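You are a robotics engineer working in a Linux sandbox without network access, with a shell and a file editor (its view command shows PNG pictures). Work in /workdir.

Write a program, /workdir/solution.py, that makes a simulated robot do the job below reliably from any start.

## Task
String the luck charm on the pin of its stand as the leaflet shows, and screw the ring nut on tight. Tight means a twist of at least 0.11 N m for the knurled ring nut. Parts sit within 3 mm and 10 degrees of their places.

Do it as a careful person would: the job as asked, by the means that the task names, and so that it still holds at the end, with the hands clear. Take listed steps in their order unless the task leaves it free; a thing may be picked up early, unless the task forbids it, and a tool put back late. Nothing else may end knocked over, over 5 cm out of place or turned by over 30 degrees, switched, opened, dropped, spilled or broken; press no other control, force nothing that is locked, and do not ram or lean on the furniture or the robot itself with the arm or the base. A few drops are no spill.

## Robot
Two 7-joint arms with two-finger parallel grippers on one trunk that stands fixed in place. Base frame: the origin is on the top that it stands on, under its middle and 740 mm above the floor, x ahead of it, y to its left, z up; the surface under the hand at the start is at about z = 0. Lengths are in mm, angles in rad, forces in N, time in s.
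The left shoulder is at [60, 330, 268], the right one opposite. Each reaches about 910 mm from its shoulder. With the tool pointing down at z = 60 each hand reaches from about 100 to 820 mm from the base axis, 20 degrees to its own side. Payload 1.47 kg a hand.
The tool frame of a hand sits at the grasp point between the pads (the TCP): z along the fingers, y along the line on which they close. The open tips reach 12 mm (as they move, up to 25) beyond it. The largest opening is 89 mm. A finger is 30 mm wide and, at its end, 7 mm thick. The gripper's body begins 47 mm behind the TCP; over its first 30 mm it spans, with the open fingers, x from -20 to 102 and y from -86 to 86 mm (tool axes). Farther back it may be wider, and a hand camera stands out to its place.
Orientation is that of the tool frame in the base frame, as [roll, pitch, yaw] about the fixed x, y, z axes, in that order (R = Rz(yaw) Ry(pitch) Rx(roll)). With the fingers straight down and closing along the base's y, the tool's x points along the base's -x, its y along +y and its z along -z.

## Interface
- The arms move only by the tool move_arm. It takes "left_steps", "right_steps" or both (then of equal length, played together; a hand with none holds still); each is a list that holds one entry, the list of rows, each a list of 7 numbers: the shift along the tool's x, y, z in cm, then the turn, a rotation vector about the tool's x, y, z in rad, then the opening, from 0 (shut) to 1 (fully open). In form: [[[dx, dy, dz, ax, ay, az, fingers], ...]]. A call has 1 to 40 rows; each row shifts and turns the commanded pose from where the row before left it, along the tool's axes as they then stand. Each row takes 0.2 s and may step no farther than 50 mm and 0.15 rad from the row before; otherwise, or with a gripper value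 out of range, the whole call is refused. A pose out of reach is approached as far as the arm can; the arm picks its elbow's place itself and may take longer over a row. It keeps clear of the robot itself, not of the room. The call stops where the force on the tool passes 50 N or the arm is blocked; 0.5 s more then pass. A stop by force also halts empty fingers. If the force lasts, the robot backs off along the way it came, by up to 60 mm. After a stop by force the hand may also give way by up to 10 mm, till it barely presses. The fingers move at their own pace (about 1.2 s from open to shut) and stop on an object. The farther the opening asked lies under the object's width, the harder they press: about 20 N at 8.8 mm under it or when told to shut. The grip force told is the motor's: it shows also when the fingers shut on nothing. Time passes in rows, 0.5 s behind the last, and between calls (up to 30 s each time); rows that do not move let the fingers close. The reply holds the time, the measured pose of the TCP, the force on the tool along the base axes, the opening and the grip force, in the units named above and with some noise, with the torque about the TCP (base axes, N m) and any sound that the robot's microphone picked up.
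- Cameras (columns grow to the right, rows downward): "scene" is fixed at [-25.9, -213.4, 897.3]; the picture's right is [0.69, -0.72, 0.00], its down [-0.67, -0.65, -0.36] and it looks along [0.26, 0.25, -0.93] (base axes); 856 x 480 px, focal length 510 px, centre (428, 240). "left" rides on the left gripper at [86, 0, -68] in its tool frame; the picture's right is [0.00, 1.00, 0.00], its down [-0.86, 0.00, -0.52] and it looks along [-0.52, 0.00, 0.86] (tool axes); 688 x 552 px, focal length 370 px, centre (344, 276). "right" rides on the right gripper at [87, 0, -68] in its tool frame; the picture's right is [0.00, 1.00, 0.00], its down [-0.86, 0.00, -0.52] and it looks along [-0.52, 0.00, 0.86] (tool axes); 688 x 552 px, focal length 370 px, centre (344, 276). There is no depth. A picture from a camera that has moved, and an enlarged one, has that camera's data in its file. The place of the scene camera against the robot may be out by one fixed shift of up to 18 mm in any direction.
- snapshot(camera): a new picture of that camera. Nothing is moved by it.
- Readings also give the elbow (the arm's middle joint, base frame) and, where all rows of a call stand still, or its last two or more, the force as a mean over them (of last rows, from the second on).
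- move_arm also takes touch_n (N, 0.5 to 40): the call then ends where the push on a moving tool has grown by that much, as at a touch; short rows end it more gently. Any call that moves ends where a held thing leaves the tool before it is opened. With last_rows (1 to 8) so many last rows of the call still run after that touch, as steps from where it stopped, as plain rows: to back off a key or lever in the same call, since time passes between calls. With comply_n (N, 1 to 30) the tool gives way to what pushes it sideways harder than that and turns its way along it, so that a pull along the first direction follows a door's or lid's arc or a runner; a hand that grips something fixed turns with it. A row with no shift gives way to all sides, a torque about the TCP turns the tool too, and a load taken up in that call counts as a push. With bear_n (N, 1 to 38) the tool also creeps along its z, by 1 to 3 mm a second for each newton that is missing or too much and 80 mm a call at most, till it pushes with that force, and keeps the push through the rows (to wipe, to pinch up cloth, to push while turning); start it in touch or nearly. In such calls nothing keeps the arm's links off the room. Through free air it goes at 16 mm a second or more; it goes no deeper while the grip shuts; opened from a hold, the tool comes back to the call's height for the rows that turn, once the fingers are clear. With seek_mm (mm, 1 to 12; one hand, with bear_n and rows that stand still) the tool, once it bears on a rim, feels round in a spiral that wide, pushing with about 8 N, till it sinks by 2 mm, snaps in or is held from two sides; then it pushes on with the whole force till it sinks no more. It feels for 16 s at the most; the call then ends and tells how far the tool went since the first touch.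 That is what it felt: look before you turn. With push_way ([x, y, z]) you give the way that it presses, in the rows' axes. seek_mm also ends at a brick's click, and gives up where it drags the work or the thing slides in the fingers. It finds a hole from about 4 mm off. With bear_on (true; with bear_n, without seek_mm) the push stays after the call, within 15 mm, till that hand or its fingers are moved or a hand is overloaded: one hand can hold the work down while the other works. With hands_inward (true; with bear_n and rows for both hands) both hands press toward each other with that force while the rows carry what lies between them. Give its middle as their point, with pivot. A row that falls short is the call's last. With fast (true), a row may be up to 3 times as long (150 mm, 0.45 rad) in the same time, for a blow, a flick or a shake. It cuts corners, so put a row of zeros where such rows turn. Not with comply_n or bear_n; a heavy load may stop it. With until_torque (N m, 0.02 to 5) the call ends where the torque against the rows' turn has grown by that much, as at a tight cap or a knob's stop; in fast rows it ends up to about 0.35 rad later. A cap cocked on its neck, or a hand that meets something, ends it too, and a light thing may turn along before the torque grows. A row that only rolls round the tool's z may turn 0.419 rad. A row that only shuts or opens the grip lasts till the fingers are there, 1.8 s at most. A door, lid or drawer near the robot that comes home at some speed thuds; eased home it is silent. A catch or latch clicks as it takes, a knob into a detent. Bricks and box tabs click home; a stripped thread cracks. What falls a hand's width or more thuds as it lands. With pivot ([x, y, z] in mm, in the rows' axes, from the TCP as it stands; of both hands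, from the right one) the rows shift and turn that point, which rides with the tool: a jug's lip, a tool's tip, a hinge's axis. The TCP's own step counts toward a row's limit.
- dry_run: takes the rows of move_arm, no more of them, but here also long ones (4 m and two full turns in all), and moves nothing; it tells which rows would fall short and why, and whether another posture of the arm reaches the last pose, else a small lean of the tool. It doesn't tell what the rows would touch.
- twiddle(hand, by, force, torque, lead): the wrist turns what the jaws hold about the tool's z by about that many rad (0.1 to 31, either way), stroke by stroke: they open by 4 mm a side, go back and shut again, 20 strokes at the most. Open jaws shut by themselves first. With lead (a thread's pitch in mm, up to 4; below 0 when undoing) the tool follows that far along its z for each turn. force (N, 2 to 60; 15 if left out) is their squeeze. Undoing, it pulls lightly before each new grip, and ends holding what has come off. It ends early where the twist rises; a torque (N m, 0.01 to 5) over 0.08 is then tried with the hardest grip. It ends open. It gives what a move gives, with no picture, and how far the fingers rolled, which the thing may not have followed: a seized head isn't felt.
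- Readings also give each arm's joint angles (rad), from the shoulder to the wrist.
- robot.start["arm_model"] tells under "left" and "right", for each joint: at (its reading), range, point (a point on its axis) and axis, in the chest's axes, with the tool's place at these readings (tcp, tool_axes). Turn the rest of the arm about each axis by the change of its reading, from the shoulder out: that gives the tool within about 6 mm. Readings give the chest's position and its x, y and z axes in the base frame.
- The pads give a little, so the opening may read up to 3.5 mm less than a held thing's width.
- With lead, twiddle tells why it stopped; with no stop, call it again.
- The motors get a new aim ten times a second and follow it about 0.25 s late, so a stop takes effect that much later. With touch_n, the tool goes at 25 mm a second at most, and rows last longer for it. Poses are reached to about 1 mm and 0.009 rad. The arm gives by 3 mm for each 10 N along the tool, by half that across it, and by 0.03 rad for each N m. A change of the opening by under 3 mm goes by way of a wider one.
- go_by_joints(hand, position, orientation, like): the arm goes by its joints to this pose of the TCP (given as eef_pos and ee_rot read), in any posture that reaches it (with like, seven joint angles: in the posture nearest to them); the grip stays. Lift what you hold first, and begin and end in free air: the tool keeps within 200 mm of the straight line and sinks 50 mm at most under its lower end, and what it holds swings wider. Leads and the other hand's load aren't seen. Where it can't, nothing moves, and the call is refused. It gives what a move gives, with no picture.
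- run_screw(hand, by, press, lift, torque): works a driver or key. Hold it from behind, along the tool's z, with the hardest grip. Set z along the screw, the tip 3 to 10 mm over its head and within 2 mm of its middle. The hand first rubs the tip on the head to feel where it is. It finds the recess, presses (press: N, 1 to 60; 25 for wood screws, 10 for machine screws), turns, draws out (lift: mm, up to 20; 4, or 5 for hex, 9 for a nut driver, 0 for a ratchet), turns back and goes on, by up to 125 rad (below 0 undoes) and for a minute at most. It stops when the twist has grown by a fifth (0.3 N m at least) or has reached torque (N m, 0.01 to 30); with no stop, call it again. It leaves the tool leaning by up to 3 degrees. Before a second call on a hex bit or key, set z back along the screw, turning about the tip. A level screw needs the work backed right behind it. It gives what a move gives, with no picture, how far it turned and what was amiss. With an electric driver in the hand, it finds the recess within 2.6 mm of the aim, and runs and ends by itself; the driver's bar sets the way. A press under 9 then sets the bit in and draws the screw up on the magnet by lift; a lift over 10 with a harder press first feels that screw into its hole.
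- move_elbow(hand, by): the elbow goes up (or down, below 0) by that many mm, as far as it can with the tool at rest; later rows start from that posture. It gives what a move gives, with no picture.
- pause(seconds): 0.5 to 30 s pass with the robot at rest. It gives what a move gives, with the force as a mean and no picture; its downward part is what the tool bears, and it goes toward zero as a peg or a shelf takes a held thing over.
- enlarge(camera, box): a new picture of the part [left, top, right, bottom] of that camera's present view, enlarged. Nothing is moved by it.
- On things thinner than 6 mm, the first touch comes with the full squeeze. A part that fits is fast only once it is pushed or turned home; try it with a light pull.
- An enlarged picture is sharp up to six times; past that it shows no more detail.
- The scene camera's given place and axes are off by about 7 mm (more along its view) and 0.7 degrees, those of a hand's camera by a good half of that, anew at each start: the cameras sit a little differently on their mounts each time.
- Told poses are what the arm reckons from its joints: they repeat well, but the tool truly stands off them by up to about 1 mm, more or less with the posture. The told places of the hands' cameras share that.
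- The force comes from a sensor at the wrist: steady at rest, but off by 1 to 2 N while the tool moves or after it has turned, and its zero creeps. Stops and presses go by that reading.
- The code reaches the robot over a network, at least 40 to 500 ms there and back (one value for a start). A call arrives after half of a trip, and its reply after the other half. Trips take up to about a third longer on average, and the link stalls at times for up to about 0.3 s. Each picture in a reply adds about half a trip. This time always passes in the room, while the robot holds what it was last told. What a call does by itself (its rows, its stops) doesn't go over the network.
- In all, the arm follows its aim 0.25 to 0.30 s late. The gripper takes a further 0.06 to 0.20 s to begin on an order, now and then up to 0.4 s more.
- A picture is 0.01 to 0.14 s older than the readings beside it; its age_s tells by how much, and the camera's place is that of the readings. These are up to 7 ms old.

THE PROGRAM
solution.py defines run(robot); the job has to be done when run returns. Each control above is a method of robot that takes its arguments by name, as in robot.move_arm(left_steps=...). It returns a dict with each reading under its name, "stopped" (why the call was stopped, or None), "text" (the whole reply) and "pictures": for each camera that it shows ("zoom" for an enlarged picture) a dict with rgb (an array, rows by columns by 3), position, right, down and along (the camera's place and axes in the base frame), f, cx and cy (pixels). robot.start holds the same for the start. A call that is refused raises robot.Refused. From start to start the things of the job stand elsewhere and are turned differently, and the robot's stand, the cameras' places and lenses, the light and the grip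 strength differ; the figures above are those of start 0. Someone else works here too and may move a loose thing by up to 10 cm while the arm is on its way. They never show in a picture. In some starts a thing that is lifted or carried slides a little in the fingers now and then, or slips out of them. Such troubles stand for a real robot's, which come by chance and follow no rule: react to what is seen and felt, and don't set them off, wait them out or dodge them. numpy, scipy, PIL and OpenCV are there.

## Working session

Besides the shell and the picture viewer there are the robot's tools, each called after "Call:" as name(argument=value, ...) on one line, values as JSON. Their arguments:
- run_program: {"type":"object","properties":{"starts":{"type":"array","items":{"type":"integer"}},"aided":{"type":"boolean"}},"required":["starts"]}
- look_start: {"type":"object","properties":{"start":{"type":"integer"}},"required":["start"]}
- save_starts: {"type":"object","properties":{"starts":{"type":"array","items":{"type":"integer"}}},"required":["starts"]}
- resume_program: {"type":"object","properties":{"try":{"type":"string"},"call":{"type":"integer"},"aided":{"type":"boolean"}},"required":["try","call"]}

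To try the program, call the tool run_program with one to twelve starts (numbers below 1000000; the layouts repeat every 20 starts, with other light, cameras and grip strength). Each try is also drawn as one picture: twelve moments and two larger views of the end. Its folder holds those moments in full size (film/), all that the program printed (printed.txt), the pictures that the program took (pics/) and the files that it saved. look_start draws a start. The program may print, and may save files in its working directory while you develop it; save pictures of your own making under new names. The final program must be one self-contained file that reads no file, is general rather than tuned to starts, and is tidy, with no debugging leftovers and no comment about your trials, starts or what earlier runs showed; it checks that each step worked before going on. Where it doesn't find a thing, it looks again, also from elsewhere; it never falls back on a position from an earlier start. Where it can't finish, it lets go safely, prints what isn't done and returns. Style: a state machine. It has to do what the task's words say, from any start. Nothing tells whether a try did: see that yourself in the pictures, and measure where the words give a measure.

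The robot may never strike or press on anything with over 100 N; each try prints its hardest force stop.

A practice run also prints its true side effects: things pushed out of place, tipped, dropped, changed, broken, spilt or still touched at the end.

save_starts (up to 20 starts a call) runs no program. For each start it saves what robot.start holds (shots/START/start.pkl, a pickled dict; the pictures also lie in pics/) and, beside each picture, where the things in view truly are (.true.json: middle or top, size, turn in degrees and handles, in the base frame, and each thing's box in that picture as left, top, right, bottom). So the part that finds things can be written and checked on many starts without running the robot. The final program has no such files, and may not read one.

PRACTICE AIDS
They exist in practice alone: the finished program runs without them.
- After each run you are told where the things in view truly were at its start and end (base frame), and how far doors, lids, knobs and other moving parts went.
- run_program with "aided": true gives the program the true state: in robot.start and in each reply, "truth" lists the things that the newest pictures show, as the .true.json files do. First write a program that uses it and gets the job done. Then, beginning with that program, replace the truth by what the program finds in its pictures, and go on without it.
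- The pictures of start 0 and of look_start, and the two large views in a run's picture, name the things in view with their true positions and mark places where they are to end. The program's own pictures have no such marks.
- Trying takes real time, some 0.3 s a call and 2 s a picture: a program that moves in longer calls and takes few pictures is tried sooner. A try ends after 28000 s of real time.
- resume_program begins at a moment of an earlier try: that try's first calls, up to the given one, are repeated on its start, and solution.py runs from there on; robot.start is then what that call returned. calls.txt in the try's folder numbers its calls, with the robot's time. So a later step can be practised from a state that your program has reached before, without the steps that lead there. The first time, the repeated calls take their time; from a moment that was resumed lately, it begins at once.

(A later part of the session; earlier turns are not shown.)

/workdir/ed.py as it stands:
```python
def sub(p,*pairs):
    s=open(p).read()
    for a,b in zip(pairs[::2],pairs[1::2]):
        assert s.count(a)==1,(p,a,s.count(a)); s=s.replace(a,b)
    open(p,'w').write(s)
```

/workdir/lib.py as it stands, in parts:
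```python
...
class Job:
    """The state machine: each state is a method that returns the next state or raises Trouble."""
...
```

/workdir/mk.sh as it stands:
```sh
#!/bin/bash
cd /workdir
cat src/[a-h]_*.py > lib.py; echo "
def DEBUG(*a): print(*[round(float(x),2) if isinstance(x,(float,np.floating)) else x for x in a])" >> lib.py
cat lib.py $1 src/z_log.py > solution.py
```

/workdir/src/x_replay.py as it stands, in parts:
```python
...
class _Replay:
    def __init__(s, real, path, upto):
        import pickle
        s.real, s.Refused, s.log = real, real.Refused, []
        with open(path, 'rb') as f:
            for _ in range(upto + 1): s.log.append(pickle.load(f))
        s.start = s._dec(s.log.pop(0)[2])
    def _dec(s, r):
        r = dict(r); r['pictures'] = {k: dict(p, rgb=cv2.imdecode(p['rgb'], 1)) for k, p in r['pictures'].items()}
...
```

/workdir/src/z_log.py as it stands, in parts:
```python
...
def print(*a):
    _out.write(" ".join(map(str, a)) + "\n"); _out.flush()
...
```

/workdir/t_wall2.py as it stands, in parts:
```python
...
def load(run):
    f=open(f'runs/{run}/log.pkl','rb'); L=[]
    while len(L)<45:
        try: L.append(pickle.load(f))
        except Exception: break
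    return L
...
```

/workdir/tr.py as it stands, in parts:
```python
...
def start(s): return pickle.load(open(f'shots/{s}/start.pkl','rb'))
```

Call:
run_program(starts=[206,207,208,209,210,211,212,213])

```text
start 206: the program ran to its end; ended at 720 s after 366 calls; force stops 0; side effects: none; picture: runs/029_start206/film.png
truly, at the start (base frame, mm): stringing stand middle [341.0, 39.0, 106.0], turned -91.0 degrees; rosewood bead middle [264.0, -96.0, 9.0], turned -38.0 degrees; large brass coin middle [335.0, -100.0, 19.0], turned -90.0 degrees; jade disc middle [405.0, -100.0, 23.0], turned -90.0 degrees; lacquer bead middle [242.0, 234.0, 13.0], turned -103.0 degrees; jade disc middle [405.0, -175.0, 23.0], turned -90.0 degrees; large brass coin middle [335.0, -175.0, 19.0], turned -90.0 degrees; porcelain bead middle [473.0, 325.0, 9.0], turned 143.0 degrees; knurled ring nut middle [456.0, -210.0, 21.0], turned -78.0 degrees; luck charm leaflet middle [569.0, 38.0, 133.0], turned -92.0 degrees; amber bead middle [405.0, 170.0, 18.0], turned -90.0 degrees; bead board middle [370.0, 235.0, 4.0], turned -90.0 degrees; onyx bead middle [335.0, 300.0, 17.0], turned -90.0 degrees; coin board middle [370.0, -165.0, 11.0], turned -90.0 degrees
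truly, at the end (base frame, mm): stringing stand middle [341.0, 39.0, 106.0], turned -91.0 degrees; jade disc middle [341.0, 39.0, 143.0], turned -73.0 degrees; lacquer bead middle [341.0, 40.0, 160.0], turned -131.0 degrees; jade disc middle [341.0, 39.0, 178.0], turned -71.0 degrees; large brass coin middle [342.0, 39.0, 184.0], turned -56.0 degrees; porcelain bead middle [341.0, 39.0, 193.0], turned 107.0 degrees; knurled ring nut middle [341.0, 39.0, 221.0], turned -63.0 degrees; red t-shirt middle [249.0, 807.0, 43.0], its own corners (two of the hem, then the upper outer ends) [[168.0, 819.0, 7.0], [257.0, 834.0, 6.0], [268.0, 707.0, 6.0], [195.0, 883.0, 7.0]], the middle of its top edge [337.0, 747.0, 7.0], 16% lying open; onyx bead middle [335.0, 300.0, 17.0], turned -90.0 degrees; bamboo washing basket middle [150.0, 800.0, 38.0], turned -90.0 degrees; bead board middle [370.0, 235.0, 4.0], turned -90.0 degrees; coin board middle [370.0, -165.0, 11.0], turned -90.0 degrees
The luck charm is strung, and the ring nut is tight.

start 207: the program ran to its end; ended at 644 s after 386 calls; force stops 0; side effects: none; picture: runs/029_start207/film.png
truly, at the start (base frame, mm): stringing stand middle [189.0, -124.0, 106.0], turned -93.0 degrees; large brass coin middle [185.0, -250.0, 19.0], turned -90.0 degrees; jade disc middle [255.0, -250.0, 23.0], turned -90.0 degrees; lacquer bead middle [337.0, 164.0, 13.0], turned 123.0 degrees; jade disc middle [255.0, -325.0, 23.0], turned -90.0 degrees; large brass coin middle [185.0, -325.0, 19.0], turned -90.0 degrees; porcelain bead middle [317.0, 248.0, 9.0], turned -9.0 degrees; knurled ring nut middle [272.0, -403.0, 27.0], turned 141.0 degrees; luck charm leaflet middle [419.0, -108.0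, 133.0], turned -91.0 degrees; amber bead middle [238.0, 34.0, 18.0], turned -90.0 degrees; coin board middle [220.0, -315.0, 11.0], turned -90.0 degrees; bead board middle [203.0, 99.0, 4.0], turned -90.0 degrees; onyx bead middle [168.0, 164.0, 17.0], turned -90.0 degrees
truly, at the end (base frame, mm): stringing stand middle [189.0, -124.0, 106.0], turned -93.0 degrees; jade disc middle [189.0, -125.0, 143.0], turned -60.0 degrees; lacquer bead middle [190.0, -124.0, 160.0], turned 162.0 degrees; jade disc middle [190.0, -124.0, 178.0], turned -35.0 degrees; large brass coin middle [189.0, -124.0, 184.0], turned -58.0 degrees; porcelain bead middle [190.0, -124.0, 193.0], turned -10.0 degrees; knurled ring nut middle [189.0, -124.0, 221.0], turned -179.0 degrees; red t-shirt middle [99.0, 657.0, 43.0], its own corners (two of the hem, then the upper outer ends) [[18.0, 669.0, 7.0], [107.0, 684.0, 6.0], [118.0, 557.0, 6.0], [45.0, 733.0, 7.0]], the middle of its top edge [187.0, 597.0, 7.0], 16% lying open; coin board middle [220.0, -315.0, 11.0], turned -90.0 degrees; bamboo washing basket middle [0.0, 650.0, 38.0], turned -90.0 degrees
The luck charm is strung, and the ring nut is tight.

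start 208: the program ran to its end; ended at 3516 s after 8064 calls; force stops 0; side effects: none; picture: runs/029_start208/film.png
truly, at the start (base frame, mm): stringing stand middle [336.0, -79.0, 106.0], turned 89.0 degrees; rosewood bead middle [152.0, -187.0, 9.0], turned 93.0 degrees; large brass coin middle [291.0, -201.0, 19.0], turned -88.0 degrees; jade disc middle [361.0, -199.0, 23.0], turned -88.0 degrees; lacquer bead middle [399.0, 270.0, 13.0], turned -165.0 degrees; jade disc middle [363.0, -274.0, 23.0], turned -88.0 degrees; large brass coin middle [293.0, -276.0, 19.0], turned -88.0 degrees; porcelain bead middle [210.0, -95.0, 9.0], turned -31.0 degrees; knurled ring nut middle [224.0, -238.0, 19.0], turned 1.0 degrees; luck charm leaflet middle [520.0, -56.0, 133.0], turned -89.0 degrees; amber bead middle [361.0, 70.0, 18.0], turned -82.0 degrees; bead board middle [317.0, 130.0, 4.0], turned -82.0 degrees; onyx bead middle [273.0, 189.0, 17.0], turned -82.0 degrees; coin board middle [328.0, -265.0, 11.0], turned -88.0 degrees
truly, at the end (base frame, mm): stringing stand middle [336.0, -79.0, 106.0], turned 89.0 degrees; rosewood bead middle [335.0, -78.0, 127.0], turned 59.0 degrees; large brass coin middle [336.0, -79.0, 137.0], turned -63.0 degrees; jade disc middle [335.0, -79.0, 143.0], turned -66.0 degrees; lacquer bead middle [336.0, -79.0, 160.0], turned 143.0 degrees; jade disc middle [335.0, -78.0, 178.0], turned -66.0 degrees; large brass coin middle [335.0, -79.0, 183.0], turned -63.0 degrees; porcelain bead middle [335.0, -79.0, 193.0], turned -66.0 degrees; knurled ring nut middle [127.0, -259.0, 19.0], turned 1.0 degrees; bamboo washing basket middle [100.0, 700.0, 38.0], turned -90.0 degrees; coin board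 middle [327.0, -265.0, 11.0], turned -88.0 degrees
Setback with the ring nut in APPROACH: it is not where it was
Setback with the ring nut in APPROACH: no hand can get at it
Setback with the ring nut in APPROACH: no hand can get at it
Setback with the ring nut in APPROACH: no hand can get at it
Setback with the ring nut in APPROACH: no hand can get at it
Setback with the ring nut in APPROACH: no hand can get at it
Setback with the ring nut in APPROACH: no hand can get at it
Setback with the ring nut in APPROACH: no hand can get at it
Setback with the ring nut in APPROACH: no hand can get at it
Setback with the ring nut in APPROACH: no hand can get at it
Setback with the ring nut in APPROACH: no hand can get at it
Setback with the ring nut in APPROACH: no hand can get at it
Setback with the ring nut in APPROACH: no hand can get at it
Not done: ring nut. The ring nut is not tight.

start 209: the program ran to its end; ended at 861 s after 474 calls; force stops 0; side effects: none; picture: runs/029_start209/film.png
truly, at the start (base frame, mm): stringing stand middle [226.0, 188.0, 106.0], turned 101.0 degrees; rosewood bead middle [167.0, 457.0, 9.0], turned -132.0 degrees; large brass coin middle [235.0, 50.0, 19.0], turned -90.0 degrees; jade disc middle [305.0, 50.0, 23.0], turned -90.0 degrees; lacquer bead middle [339.0, 196.0, 13.0], turned 94.0 degrees; jade disc middle [305.0, -25.0, 23.0], turned -90.0 degrees; large brass coin middle [235.0, -25.0, 19.0], turned -90.0 degrees; porcelain bead middle [213.0, 395.0, 17.0], turned -62.0 degrees; knurled ring nut middle [360.0, -188.0, 19.0], turned -33.0 degrees; luck charm leaflet middle [476.0, 194.0, 133.0], turned -89.0 degrees; amber bead middle [317.0, 335.0, 18.0], turned -89.0 degrees; coin board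 middle [270.0, -15.0, 11.0], turned -90.0 degrees; bead board middle [281.0, 400.0, 4.0], turned -89.0 degrees; onyx bead middle [245.0, 464.0, 17.0], turned -89.0 degrees
truly, at the end (base frame, mm): stringing stand middle [226.0, 188.0, 106.0], turned 101.0 degrees; jade disc middle [226.0, 188.0, 143.0], turned -76.0 degrees; lacquer bead middle [226.0, 188.0, 160.0], turned 86.0 degrees; jade disc middle [226.0, 188.0, 178.0], turned 164.0 degrees; large brass coin middle [226.0, 188.0, 184.0], turned 157.0 degrees; porcelain bead middle [226.0, 188.0, 193.0], turned -108.0 degrees; knurled ring nut middle [226.0, 188.0, 221.0], turned -139.0 degrees; onyx bead middle [245.0, 464.0, 17.0], turned -89.0 degrees; bead board middle [281.0, 400.0, 4.0], turned -89.0 degrees; amber bead middle [317.0, 335.0, 18.0], turned -89.0 degrees; coin board middle [270.0, -15.0, 11.0], turned -90.0 degrees; luck charm leaflet middle [476.0, 194.0, 133.0], turned -89.0 degrees
Setback with the ring nut in FIND_PIN: the right arm fell short of its aim
The luck charm is strung, and the ring nut is tight.

start 210: the program ran to its end; ended at 866 s after 439 calls; force stops 0; side effects: none; picture: runs/029_start210/film.png
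truly, at the start (base frame, mm): stringing stand middle [152.0, -15.0, 106.0], turned 18.0 degrees; rosewood bead middle [165.0, 300.0, 9.0], turned 19.0 degrees; large brass coin middle [185.0, -150.0, 19.0], turned -90.0 degrees; jade disc middle [255.0, -150.0, 23.0], turned -90.0 degrees; lacquer bead middle [207.0, 386.0, 13.0], turned 40.0 degrees; jade disc middle [255.0, -225.0, 23.0], turned -90.0 degrees; large brass coin middle [185.0, -225.0, 19.0], turned -90.0 degrees; porcelain bead middle [305.0, 320.0, 9.0], turned 79.0 degrees; knurled ring nut middle [139.0, -203.0, 19.0], turned 102.0 degrees; luck charm leaflet middle [415.0, -10.0, 133.0], turned -91.0 degrees; amber bead middle [255.0, 120.0, 18.0], turned -90.0 degrees; coin board middle [220.0, -215.0, 11.0], turned -90.0 degrees; bead board middle [220.0, 185.0, 4.0], turned -90.0 degrees; onyx bead middle [185.0, 250.0, 17.0], turned -90.0 degrees
truly, at the end (base frame, mm): stringing stand middle [152.0, -15.0, 106.0], turned 18.0 degrees; rosewood bead middle [152.0, -15.0, 127.0], turned 119.0 degrees; jade disc middle [152.0, -15.0, 143.0], turned -154.0 degrees; lacquer bead middle [152.0, -15.0, 160.0], turned -3.0 degrees; jade disc middle [152.0, -15.0, 178.0], turned -118.0 degrees; large brass coin middle [152.0, -14.0, 184.0], turned -58.0 degrees; porcelain bead middle [151.0, -15.0, 193.0], turned 14.0 degrees; knurled ring nut middle [152.0, -15.0, 221.0], turned 72.0 degrees; red t-shirt middle [99.0, 757.0, 43.0], its own corners (two of the hem, then the upper outer ends) [[18.0, 769.0, 7.0], [107.0, 784.0, 6.0], [118.0, 657.0, 6.0], [45.0, 833.0, 7.0]], the middle of its top edge [187.0, 697.0, 7.0], 16% lying open; onyx bead middle [185.0, 250.0, 16.0], turned -90.0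 degrees; coin board middle [220.0, -215.0, 11.0], turned -90.0 degrees
Setback with the rosewood bead in PICK: it is not to be seen between the fingers
The luck charm is strung, and the ring nut is tight.

start 211: the program ran to its end; ended at 664 s after 361 calls; force stops 0; side effects: none; picture: runs/029_start211/film.png
truly, at the start (base frame, mm): stringing stand middle [289.0, -67.0, 106.0], turned 173.0 degrees; rosewood bead middle [374.0, 268.0, 9.0], turned -87.0 degrees; large brass coin middle [335.0, -200.0, 19.0], turned -90.0 degrees; jade disc middle [405.0, -200.0, 23.0], turned -90.0 degrees; lacquer bead middle [435.0, 149.0, 21.0], turned -94.0 degrees; jade disc middle [405.0, -275.0, 23.0], turned -90.0 degrees; large brass coin middle [335.0, -275.0, 19.0], turned -90.0 degrees; porcelain bead middle [411.0, -89.0, 9.0], turned 173.0 degrees; knurled ring nut middle [320.0, -428.0, 19.0], turned 146.0 degrees; luck charm leaflet middle [564.0, -80.0, 133.0], turned -89.0 degrees; coin board middle [370.0, -265.0, 11.0], turned -90.0 degrees; amber bead middle [405.0, 70.0, 18.0], turned -90.0 degrees; bead board middle [370.0, 135.0, 4.0], turned -90.0 degrees; onyx bead middle [335.0, 200.0, 17.0], turned -90.0 degrees
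truly, at the end (base frame, mm): stringing stand middle [289.0, -67.0, 106.0], turned 173.0 degrees; rosewood bead middle [289.0, -67.0, 127.0], turned -126.0 degrees; jade disc middle [289.0, -67.0, 143.0], turned -61.0 degrees; lacquer bead middle [290.0, -66.0, 160.0], turned -121.0 degrees; jade disc middle [289.0, -67.0, 178.0], turned -64.0 degrees; large brass coin middle [290.0, -67.0, 184.0], turned -59.0 degrees; porcelain bead middle [289.0, -66.0, 193.0], turned -178.0 degrees; knurled ring nut middle [289.0, -67.0, 221.0], turned -178.0 degrees; red t-shirt middle [249.0, 707.0, 43.0], its own corners (two of the hem, then the upper outer ends) [[168.0, 719.0, 7.0], [257.0, 734.0, 6.0], [268.0, 607.0, 6.0], [195.0, 783.0, 7.0]], the middle of its top edge [337.0, 647.0, 7.0], 16% lying open; bamboo washing basket middle [150.0, 700.0, 38.0], turned -90.0 degrees; coin board middle [369.0, -265.0, 11.0], turned -90.0 degrees; checked towel middle [44.0, 700.0, 22.0], its own corners [[-48.0, 799.0, 31.0], [-48.0, 593.0, 34.0], [139.0, 606.0, 6.0], [150.0, 817.0, 6.0]], 36% lying open; onyx bead middle [335.0, 200.0, 17.0], turned -90.0 degrees
The luck charm is strung, and the ring nut is tight.

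start 212: the program ran to its end; ended at 723 s after 408 calls; force stops 0; side effects: none; picture: runs/029_start212/film.png
truly, at the start (base frame, mm): stringing stand middle [296.0, -56.0, 106.0], turned -95.0 degrees; rosewood bead middle [266.0, 142.0, 9.0], turned -92.0 degrees; large brass coin middle [335.0, -200.0, 19.0], turned -90.0 degrees; jade disc middle [405.0, -200.0, 23.0], turned -90.0 degrees; lacquer bead middle [411.0, 273.0, 13.0], turned -74.0 degrees; jade disc middle [405.0, -275.0, 23.0], turned -90.0 degrees; large brass coin middle [335.0, -275.0, 19.0], turned -90.0 degrees; porcelain bead middle [258.0, 58.0, 9.0], turned -85.0 degrees; knurled ring nut middle [356.0, -397.0, 19.0], turned 20.0 degrees; luck charm leaflet middle [566.0, -48.0, 133.0], turned -88.0 degrees; coin board middle [370.0, -265.0, 11.0], turned -90.0 degrees; amber bead middle [405.0, 70.0, 18.0], turned -90.0 degrees; bead board middle [370.0, 135.0, 4.0], turned -90.0 degrees; onyx bead middle [335.0, 200.0, 17.0], turned -90.0 degrees
truly, at the end (base frame, mm): stringing stand middle [296.0, -56.0, 106.0], turned -95.0 degrees; jade disc middle [296.0, -56.0, 143.0], turned -65.0 degrees; jade disc middle [295.0, -56.0, 178.0], turned -62.0 degrees; large brass coin middle [296.0, -56.0, 184.0], turned -59.0 degrees; porcelain bead middle [296.0, -56.0, 193.0], turned -104.0 degrees; knurled ring nut middle [296.0, -56.0, 221.0], turned -26.0 degrees; red t-shirt middle [249.0, 707.0, 43.0], its own corners (two of the hem, then the upper outer ends) [[168.0, 719.0, 7.0], [257.0, 734.0, 6.0], [268.0, 607.0, 6.0], [195.0, 783.0, 7.0]], the middle of its top edge [337.0, 647.0, 7.0], 16% lying open; bamboo washing basket middle [150.0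, 700.0, 38.0], turned -90.0 degrees; coin board middle [370.0, -265.0, 11.0], turned -90.0 degrees; checked towel middle [44.0, 700.0, 22.0], its own corners [[-48.0, 799.0, 31.0], [-48.0, 593.0, 34.0], [139.0, 606.0, 6.0], [150.0, 817.0, 6.0]], 36% lying open; onyx bead middle [335.0, 200.0, 17.0], turned -90.0 degrees
Setback with the ring nut in FIND_PIN: the right arm was stopped in row 8 (right hand): the held thing left the tool; the commanded pose is now the measured one
The luck charm is strung, and the ring nut is tight.

start 213: the program ran to its end; ended at 720 s after 431 calls; force stops 0; side effects: none; picture: runs/029_start213/film.png
truly, at the start (base frame, mm): stringing stand middle [167.0, -71.0, 106.0], turned -85.0 degrees; rosewood bead middle [106.0, 62.0, 9.0], turned -131.0 degrees; large brass coin middle [185.0, -200.0, 19.0], turned -90.0 degrees; jade disc middle [255.0, -200.0, 23.0], turned -90.0 degrees; jade disc middle [255.0, -275.0, 23.0], turned -90.0 degrees; large brass coin middle [185.0, -275.0, 19.0], turned -90.0 degrees; porcelain bead middle [300.0, -86.0, 9.0], turned -90.0 degrees; knurled ring nut middle [292.0, -129.0, 19.0], turned -55.0 degrees; luck charm leaflet middle [426.0, -53.0, 133.0], turned -89.0 degrees; bead board middle [225.0, 146.0, 4.0], turned -94.0 degrees; coin board middle [220.0, -265.0, 11.0], turned -90.0 degrees
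truly, at the end (base frame, mm): stringing stand middle [167.0, -71.0, 106.0], turned -85.0 degrees; rosewood bead middle [166.0, -71.0, 127.0], turned -149.0 degrees; jade disc middle [167.0, -71.0, 143.0], turned -41.0 degrees; lacquer bead middle [167.0, -70.0, 160.0], turned -126.0 degrees; jade disc middle [167.0, -70.0, 178.0], turned -46.0 degrees; large brass coin middle [167.0, -71.0, 184.0], turned -65.0 degrees; porcelain bead middle [167.0, -71.0, 193.0], turned -103.0 degrees; knurled ring nut middle [167.0, -71.0, 221.0], turned -99.0 degrees; red t-shirt middle [99.0, 707.0, 43.0], its own corners (two of the hem, then the upper outer ends) [[18.0, 719.0, 7.0], [107.0, 734.0, 6.0], [118.0, 607.0, 6.0], [45.0, 783.0, 7.0]], the middle of its top edge [187.0, 647.0, 7.0], 16% lying open; coin board middle [220.0, -265.0, 11.0], turned -90.0 degrees; bamboo washing basket middle [0.0, 700.0, 38.0], turned -90.0 degrees; onyx bead middle [194.0, 213.0, 17.0], turned -94.0 degrees
Setback with the lacquer bead in FIND_PIN: the left arm fell short of its aim
The luck charm is strung, and the ring nut is tight.
```

View /workdir/runs/029_start208/film.png

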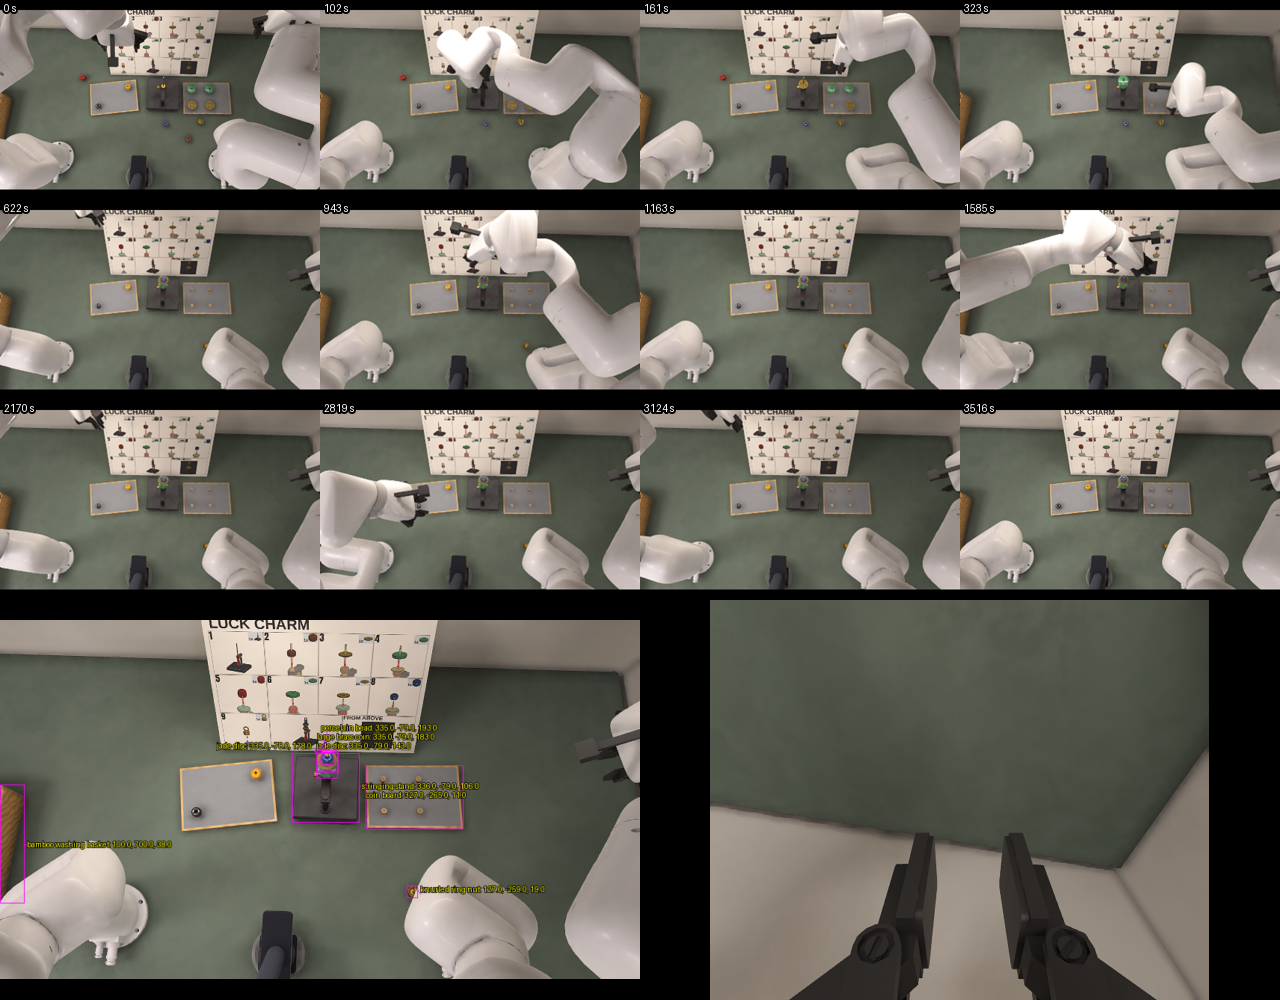

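```bash
cd /workdir; awk '{print $4}' runs/029_start208/calls.txt | uniq -c | awk '{n+=$1; printf "%d:%s×%d ", n, substr($2,1,4), $1}' | tr ' ' '\n' | awk -F: '$1>300 && $1<1200' | tr '\n' ' ' | cut -c1-3500; ls runs/029_start208
```

```text
303:move×6 304:enla×1 305:dry_×1 306:move×1 307:dry_×1 308:go_b×1 309:dry_×1 311:move×2 312:enla×1 313:move×1 314:enla×1 315:paus×1 316:move×1 317:dry_×1 318:move×1 319:go_b×1 320:snap×1 321:go_b×1 322:snap×1 323:go_b×1 324:snap×1 325:go_b×1 326:snap×1 327:go_b×1 328:snap×1 329:go_b×1 330:snap×1 332:go_b×2 333:snap×1 334:go_b×1 335:snap×1 336:go_b×1 337:snap×1 338:go_b×1 339:snap×1 340:go_b×1 341:snap×1 342:go_b×1 343:snap×1 344:go_b×1 352:dry_×8 353:go_b×1 372:dry_×19 373:go_b×1 374:move×1 385:dry_×11 386:go_b×1 404:dry_×18 405:move×1 406:dry_×1 407:move×1 409:dry_×2 410:move×1 411:dry_×1 412:move×1 421:dry_×9 422:move×1 423:dry_×1 424:move×1 428:dry_×4 429:move×1 430:dry_×1 431:move×1 437:dry_×6 438:move×1 439:dry_×1 440:move×1 441:dry_×1 442:move×1 443:dry_×1 444:move×1 453:dry_×9 454:move×1 455:dry_×1 456:move×1 458:dry_×2 459:move×1 460:dry_×1 461:move×1 462:dry_×1 463:move×1 465:dry_×2 466:move×1 467:dry_×1 468:move×1 469:dry_×1 470:move×1 471:dry_×1 472:move×1 473:dry_×1 474:move×1 481:dry_×7 482:move×1 484:dry_×2 485:move×1 501:dry_×16 502:move×1 503:dry_×1 504:move×1 507:dry_×3 508:move×1 509:dry_×1 510:move×1 511:dry_×1 512:move×1 513:dry_×1 514:move×1 516:dry_×2 517:move×1 518:dry_×1 519:move×1 527:dry_×8 528:move×1 529:dry_×1 530:move×1 544:dry_×14 545:move×1 548:dry_×3 549:move×1 550:dry_×1 551:move×1 552:dry_×1 553:move×1 555:dry_×2 556:move×1 559:dry_×3 560:move×1 568:dry_×8 569:go_b×1 573:dry_×4 574:go_b×1 576:dry_×2 577:move×1 580:dry_×3 581:move×1 589:dry_×8 590:move×1 592:dry_×2 593:move×1 594:dry_×1 595:move×1 599:dry_×4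 600:move×1 601:dry_×1 602:move×1 603:dry_×1 604:move×1 605:dry_×1 606:move×1 608:dry_×2 609:move×1 610:dry_×1 611:go_b×1 612:move×1 615:dry_×3 616:move×1 617:dry_×1 618:move×1 619:dry_×1 620:move×1 621:dry_×1 622:move×1 627:dry_×5 628:go_b×1 629:move×1 658:dry_×29 659:move×1 660:dry_×1 661:move×1 667:dry_×6 668:go_b×1 670:dry_×2 671:go_b×1 673:dry_×2 674:move×1 675:dry_×1 676:move×1 677:dry_×1 678:move×1 679:dry_×1 680:move×1 709:dry_×29 710:move×1 730:dry_×20 731:go_b×1 746:dry_×15 747:go_b×1 761:dry_×14 762:go_b×1 772:dry_×10 773:go_b×1 783:dry_×10 784:go_b×1 791:dry_×7 792:go_b×1 800:dry_×8 801:go_b×1 824:dry_×23 825:go_b×1 841:dry_×16 842:go_b×1 843:paus×1 844:move×1 846:go_b×2 847:snap×1 848:go_b×1 849:snap×1 850:go_b×1 851:snap×1 852:go_b×1 853:snap×1 854:go_b×1 855:snap×1 856:go_b×1 857:snap×1 859:go_b×2 860:snap×1 861:go_b×1 862:snap×1 863:go_b×1 864:snap×1 865:go_b×1 866:snap×1 867:go_b×1 868:snap×1 869:go_b×1 870:snap×1 871:go_b×1 872:move×1 880:dry_×8 881:go_b×1 900:dry_×19 901:go_b×1 912:dry_×11 913:go_b×1 931:dry_×18 932:move×1 933:dry_×1 934:move×1 936:dry_×2 937:move×1 938:dry_×1 939:move×1 948:dry_×9 949:move×1 950:dry_×1 951:move×1 955:dry_×4 956:move×1 957:dry_×1 958:move×1 964:dry_×6 965:move×1 966:dry_×1 967:move×1 968:dry_×1 969:move×1 970:dry_×1 971:move×1 980:dry_×9 981:move×1 982:dry_×1 983:move×1 985:dry_×2 986:move×1 987:dry_×1 988:move×1 989:dry_×1 990:move×1 992:dry_×2 993:move×1 994:dry_×1 995:move×1 996:dry_×1 997:move×1 998:dry_×1 999:move×1 1000:dry_×1 1001:move×1 1008:dry_×7 1009:move×1 1011:dry_×2 1012:move×1 1028:dry_×16 1029:move×1 1030:dry_×1 1031:move×1 1034:dry_×3 1035:move×1 1036:dry_×1 1037:move×1 1038:dry_×1 1039:move×1 1040:dry_×1 1041:move×1 1043:dry_×2 1044:move×1 1045:dry_×1 1046:move×1 1054:dry_×8 1055:move×1 1056:dry_×1 1057:move×1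 1071:dry_×14 1072:move×1 1075:dry_×3 1076:move×1 1077:dry_×1 1078:move×1 1079:dry_×1 1080:move×1 1082:dry_×2 1083:move×1 10
calls.txt
film
film.png
pics
printed.txt
solution.py
```

```bash
cd /workdir && sed -n 370,376p runs/029_start208/calls.txt; sed -n 403,410p runs/029_start208/calls.txt; cat > src/x_last.py <<'E'


# dev: go on with so many parts finished
_init = Job.__init__
def _start(self, robot):
    _init(self, robot); self.finished = FINISHED
    for arm in self.arms: arm.opening = arm.width
Job.__init__ = _start
FINISHED, PATIENCE = 7, 0
E
./mk.sh src/x_last.py
```

```text
370 485.7 s dry_run
371 485.8 s dry_run
372 485.9 s dry_run
373 490.3 s go_by_joints
374 491.6 s move_arm
375 491.7 s dry_run
376 491.8 s dry_run
403 498.7 s dry_run
404 498.9 s dry_run
405 499.9 s move_arm
406 500.0 s dry_run
407 501.1 s move_arm
408 501.2 s dry_run
409 501.4 s dry_run
410 502.4 s move_arm
```

Call:
resume_program(try="029_start208", call=318)

```text
start 208: the program crashed; ended at 434 s after 0 calls; force stops 0; side effects: none; picture: runs/030_start208/film.png
truly, at the start (base frame, mm): stringing stand middle [336.0, -79.0, 106.0], turned 89.0 degrees; rosewood bead middle [152.0, -187.0, 9.0], turned 93.0 degrees; large brass coin middle [291.0, -201.0, 19.0], turned -88.0 degrees; jade disc middle [361.0, -199.0, 23.0], turned -88.0 degrees; lacquer bead middle [399.0, 270.0, 13.0], turned -165.0 degrees; jade disc middle [363.0, -274.0, 23.0], turned -88.0 degrees; large brass coin middle [293.0, -276.0, 19.0], turned -88.0 degrees; porcelain bead middle [210.0, -95.0, 9.0], turned -31.0 degrees; knurled ring nut middle [224.0, -238.0, 19.0], turned 1.0 degrees; luck charm leaflet middle [520.0, -56.0, 133.0], turned -89.0 degrees;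 amber bead middle [361.0, 70.0, 18.0], turned -82.0 degrees; bead board middle [317.0, 130.0, 4.0], turned -82.0 degrees; onyx bead middle [273.0, 189.0, 17.0], turned -82.0 degrees; coin board middle [328.0, -265.0, 11.0], turned -88.0 degrees
truly, at the end (base frame, mm): stringing stand middle [336.0, -79.0, 106.0], turned 89.0 degrees; large brass coin middle [336.0, -79.0, 137.0], turned -63.0 degrees; jade disc middle [335.0, -79.0, 143.0], turned -66.0 degrees; lacquer bead middle [336.0, -79.0, 160.0], turned 143.0 degrees; jade disc middle [335.0, -78.0, 178.0], turned -66.0 degrees; large brass coin middle [335.0, -79.0, 183.0], turned -63.0 degrees; porcelain bead middle [335.0, -79.0, 193.0], turned -66.0 degrees; knurled ring nut middle [127.0, -259.0, 19.0], turned 1.0 degrees; coin board middle [327.0, -265.0, 11.0], turned -88.0 degrees; bamboo washing basket middle [100.0, 700.0, 38.0], turned -90.0 degrees; luck charm leaflet middle [520.0, -56.0, 133.0], turned -89.0 degrees; amber bead middle [361.0, 70.0, 18.0], turned -82.0 degrees
Traceback (most recent call last):
  File "solution.py", line 1693, in run
    try: _run(_Proxy(robot))
         ~~~~^^^^^^^^^^^^^^^
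  File "solution.py", line 1643, in run
    Job(robot).run()
    ~~~^^^^^^^
  File "solution.py", line 1651, in _start
    _init(self, robot); self.finished = FINISHED
    ~~~~~^^^^^^^^^^^^^
  File "solution.py", line 1205, in __init__
    self.arms = [Arm(robot, "right"), Arm(robot, "left")]
                 ~~~^^^^^^^^^^^^^^^^
  File "solution.py", line 861, in __init__
    self.lens = self._view(robot.start["pictures"][name])
                           ~~~~~~~~~~~~~~~~~~~~~~~^^^^^^
KeyError: 'right'
```

```bash
cd /workdir && cat src/x_cap.py | head -20
```

```text
_thread, _pick = Job.thread, Job.pick
def pick(self):
    arm = self.arm; home = arm.tool; self.robot.tag = 'SIDE ' + self.shape.name
    P = [home.shifted(s * 45 * home.axes[:, 1]) for s in (1, -1)]
    if all(roominess(p, hand_points(arm.width), self.scene.obstacles()) > 0.5 for p in P):
        for p in P: arm.move(p); arm.look_closely(self.part.pose.place + self.shape.top / 2 * UP, 30)
        arm.move(home)
    self.robot.tag = 'PICK ' + self.shape.name
    return _pick(self)
def thread(self):
    arm = self.arm
    arm.move(self.over_pin(22.0)); self.robot.tag = 'CAP ' + self.shape.name
    if self.shape is not NUT:
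        for off in (0, 0.8, -0.8, 1.6, -1.6):
            self.measure_held()
            aside = tool_axes(self.yaw) @ [off, 0, 0.0]
            for height in (8.0, 5.0, 2.5): arm.move(self.over_pin(height).shifted(aside), step=6.0)
            f0 = arm.force; opt = dict(comply_n=1.0) if self.strung >= 4 else {}
            st = arm.play(arm.rows(arm.tool.shifted(-8.5 * UP), 0.6) + arm.still(3), touch_n=6.0, **opt)
```

```bash
cd /workdir && python3 - <<'E'
from ed import sub
sub('src/x_last.py',"    _init(self, robot);","""    import pickle
    robot.start = dict(robot.start, pictures={h: robot.snapshot(camera=h)['pictures'][h] for h in ('left', 'right')})
    print(list(robot.start))
    old = pickle.load(open('/workdir/runs/026_start108/log.pkl', 'rb'))[2]
    for k in ('arm_model', 'chest position', 'chest axes'): robot.start.setdefault(k, old[k])
    _init(self, robot);""")
E
./mk.sh src/x_last.py
```

```text
(no output)
```

Call:
resume_program(try="029_start208", call=318)

```text
start 208: the program ran to its end; ended at 645 s after 611 calls; force stops 0; side effects: none; picture: runs/031_start208/film.png
truly, at the start (base frame, mm): stringing stand middle [336.0, -79.0, 106.0], turned 89.0 degrees; rosewood bead middle [152.0, -187.0, 9.0], turned 93.0 degrees; large brass coin middle [291.0, -201.0, 19.0], turned -88.0 degrees; jade disc middle [361.0, -199.0, 23.0], turned -88.0 degrees; lacquer bead middle [399.0, 270.0, 13.0], turned -165.0 degrees; jade disc middle [363.0, -274.0, 23.0], turned -88.0 degrees; large brass coin middle [293.0, -276.0, 19.0], turned -88.0 degrees; porcelain bead middle [210.0, -95.0, 9.0], turned -31.0 degrees; knurled ring nut middle [224.0, -238.0, 19.0], turned 1.0 degrees; luck charm leaflet middle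 [520.0, -56.0, 133.0], turned -89.0 degrees; amber bead middle [361.0, 70.0, 18.0], turned -82.0 degrees; bead board middle [317.0, 130.0, 4.0], turned -82.0 degrees; onyx bead middle [273.0, 189.0, 17.0], turned -82.0 degrees; coin board middle [328.0, -265.0, 11.0], turned -88.0 degrees
truly, at the end (base frame, mm): stringing stand middle [336.0, -79.0, 106.0], turned 89.0 degrees; jade disc middle [335.0, -79.0, 143.0], turned -66.0 degrees; jade disc middle [335.0, -78.0, 178.0], turned -66.0 degrees; large brass coin middle [335.0, -79.0, 183.0], turned -63.0 degrees; porcelain bead middle [335.0, -79.0, 193.0], turned -66.0 degrees; knurled ring nut middle [127.0, -259.0, 19.0], turned 1.0 degrees; red t-shirt middle [199.0, 707.0, 43.0], its own corners (two of the hem, then the upper outer ends) [[118.0, 719.0, 7.0], [207.0, 734.0, 6.0], [218.0, 607.0, 6.0], [145.0, 783.0, 7.0]], the middle of its top edge [287.0, 647.0, 7.0], 16% lying open; bamboo washing basket middle [100.0, 700.0, 38.0], turned -90.0 degrees; coin board middle [327.0, -265.0, 11.0], turned -88.0 degrees; checked towel middle [-6.0, 700.0, 22.0], its own corners [[-98.0, 799.0, 31.0], [-98.0, 593.0, 34.0], [89.0, 606.0, 6.0], [100.0, 817.0, 6.0]], 36% lying open
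```

```bash
cd /workdir; f=runs/031_start208/out.txt; grep -v "#" $f | grep -v refused | head -30 | cut -c1-200; grep -E "dry_run|refused" $f | sed -E 's/#[0-9]+//; s/row [0-9, ]+/row N/g; s/[0-9]+\.[0-9]+/X/g' | sort | uniq -c | sort -rn | head -20 | cut -c1-260; awk '/STATE APPROACH/,0' $f | sed -E 's/row [0-9]+, [0-9, ]+/rows /' | grep -v "dry_run  right" | head -30 | cut -c1-230
```

```text
['stopped', 'text', 'clock', 'left_eef_pos', 'left_ee_rot', 'left_ft_force', 'left_wrist_torque', 'left_width', 'left_grip_force', 'left_joint angles', 'left_elbow', 'right_eef_pos', 'right_ee_rot', '
STATE SURVEY ring nut
stand 0.71 [334.61 -79.57   0.  ] -1.0
board 0.89 [318.71 129.72   0.  ] 7.5
board 0.87 [ 328.98 -266.9     0.  ] 1.5
leaflet 0.63 [521.02 -57.2    0.  ] 1.0
amber bead 0.97 [362.  70.   0.]
ring nut 0.93 [ 126. -260.    0.]
onyx bead 0.76 [274. 188.   0.]
brightness [362.  70.   0.] [1.6  1.8  1.95 2.32]
brightness [ 126. -260.    0.] [0.96 1.08 1.22 1.7 ]
STATE APPROACH ring nut
Setback with the ring nut in APPROACH: no hand can get at it
STATE GIVE_UP ring nut
STATE WITHDRAW ring nut
Not done: ring nut. The ring nut is not tight.
real time 419 cpu 51
    111    ! go_by_joints refused it found no way there; nothing moved
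     89     dry_run  every row is in reach
     81     dry_run  left hand would fall short: row N(row N: the arm would meet the robot's body; short by X mm and X rad; no clear posture reaches the last pose from here)
     65     dry_run  right hand would fall short: row N(row N: the arm would meet the robot's body; short by X mm and X rad; no clear posture reaches the last pose from here)
     53     dry_run  left hand would fall short: row N(row N: the arm would meet the other arm; short by X mm and X rad; no clear posture reaches the last pose from here)
     18     dry_run  left hand would fall short: row N(row N: the arm would meet the other arm; short by X mm and X rad; no clear posture reaches the last pose from here; it does with the tool turned by [-X, -X, X] rad about the base axes)
     13     dry_run  left hand would fall short: row N(row N: the arm would meet the other arm; short by X mm and X rad; no clear posture reaches the last pose from here; it does with the tool turned by [X, X, -X] rad about the base axes)
     11     dry_run  right hand would fall short: row N(row N: the arm would meet the robot's body; short by X mm and X rad; another posture of the arm reaches the last pose)
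     11     dry_run  left hand would fall short: row N(row N: the arm would meet the other arm; short by X mm and X rad; another posture of the arm reaches the last pose)
      9     dry_run  left hand would fall short: row N(row N: the arm would meet the robot's body; short by X mm and X rad; no clear posture reaches the last pose from here; it does with the tool turned by [X, X, -X] rad about the base axes)
      8     dry_run  left hand would fall short: row N(row N: the arm would meet the other arm; short by X mm and X rad; no clear posture reaches the last pose from here; it does with the tool turned by [-X, X, X] rad about the base axes)
      5     dry_run  left hand would fall short: row N(row N: the arm would meet the other arm; short by X mm and X rad; no clear posture reaches the last pose from here; it does with the tool turned by [X, -X, X] rad about the base axes)
      4     dry_run  left hand would fall short: row N(row N: the arm would meet the robot's body; short by X mm and X rad; no clear posture reaches the last pose from here; it does with the tool turned by [X, -X, X] rad about the base axes)
      3     dry_run  left hand would fall short: row N(row N: the arm would meet the other arm; short by X mm and X rad; no clear posture reaches the last pose from here; it does with the tool turned by [-X, X, -X] rad about the base axes)
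      3     dry_run  left hand would fall short: row N(row N: joint 7 at its end (1 is at the shoulder); short by X mm and X rad; no clear posture reaches the last pose from here)
      2     dry_run  right hand would fall short: row N(row N: the arm would meet the robot's body; short by X mm and X rad; no clear posture reaches the last pose from here; it does with the tool turned by [X, X, -X] rad about the base axes)
      2     dry_run  left hand would fall short: row N(row N: the arm would meet the robot's body; short by X mm and X rad; no clear posture reaches the last pose from here; it does with the tool turned by [X, X, X] rad about the base axes)
      2     dry_run  left hand would fall short: row N(row N: the arm would meet the robot's body; short by X mm and X rad; no clear posture reaches the last pose from here; it does with the tool turned by [X, -X, -X] rad about the base axes)
      2     dry_run  left hand would fall short: row N(row N: the arm would meet the robot's body; short by X mm and X rad; no clear posture reaches the last pose from here; it does with the tool turned by [-X, -X, X] rad about the base axes)
      2     dry_run  left hand would fall short: row N(row N: the arm would meet the robot's body; short by X mm and X rad; another posture of the arm reaches the last pose)
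STATE APPROACH ring nut
   #28 477s go_by_joints l 0  [299.9, 540.1, 305.4] F [-0.2, -0.4, -0.1] T -0.01 w 37.1 0.1 [-0.7 -0.6 -0.   2.3 -0.   1.4 -2.4] 
   #29 478s move_arm r 1  [299.8, -329.5, 305.6] F [1.8, 1.5, 0.4] T -0.1 w 33.3 0.1 [ 0.2 -0.7  0.2  2.4 -0.3  1.6  2.1] 
   #30 dry_run  every row is in reach
   ! go_by_joints refused it found no way there; nothing moved
   #31 dry_run  every row is in reach
   ! go_by_joints refused it found no way there; nothing moved
   #32 dry_run  every row is in reach
   ! go_by_joints refused it found no way there; nothing moved
   #33 dry_run  every row is in reach
   ! go_by_joints refused it found no way there; nothing moved
   ! go_by_joints refused it found no way there; nothing moved
   ! go_by_joints refused it found no way there; nothing moved
   ! go_by_joints refused it found no way there; nothing moved
   #38 dry_run  every row is in reach
   ! go_by_joints refused it found no way there; nothing moved
   #40 483s go_by_joints r 0  [133.6, -257.7, 305.0] F [-0.5, -1.9, -0.4] T -0.13 w 33.3 0.0 [ 0.2 -0.9  0.2  2.5  0.2  2.1  0. ] 
   ! go_by_joints refused it found no way there; nothing moved
   ! go_by_joints refused it found no way there; nothing moved
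   ! go_by_joints refused it found no way there; nothing moved
   ! go_by_joints refused it found no way there; nothing moved
   ! go_by_joints refused it found no way there; nothing moved
   ! go_by_joints refused it found no way there; nothing moved
   #57 492s go_by_joints r 0  [300.3, -520.4, 305.2] F [0.2, 1.1, 0.5] T 0.0 w 33.3 0.0 [-0.6 -0.6 -0.   2.4 -0.   1.4 -2.4] 
   #58 494s move_arm l 1  [300.0, 539.9, 305.4] F [0.2, -0.4, 0.6] T -0.02 w 42.9 1.0 [-0.7 -0.6 -0.   2.3 -0.   1.4 -2.4] 
   #59 dry_run  left hand would fall short: rows (row 25: the arm would meet the other arm; short by 4.0 mm and 0.017 rad; no clear posture reaches the last pose from here; it does with the tool turned by [-0.262, 0.0, 0.035] rad 
   #60 dry_run  left hand would fall short: row 26 (row 26: the arm would meet the other arm; short by 15.0 mm and 0.052 rad; no clear posture reaches the last pose from here; it does with the tool turned by [0.175, 0.175, -0.07] 
   #61 dry_run  left hand would fall short: row 27 (row 27: the arm would meet the other arm; short by 16.0 mm and 0.052 rad; no clear posture reaches the last pose from here; it does with the tool turned by [0.157, 0.192, -0.07] 
   #62 dry_run  left hand would fall short: row 24 (row 24: the arm would meet the other arm; short by 15.0 mm and 0.035 rad; no clear posture reaches the last pose from here)
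   #63 dry_run  left hand would fall short: rows (row 26: the arm would meet the other arm; short by 4.0 mm and 0.017 rad; no clear posture reaches the last pose from here; it does with the tool turned by [-0.262, -0.035, 0.035] r
```

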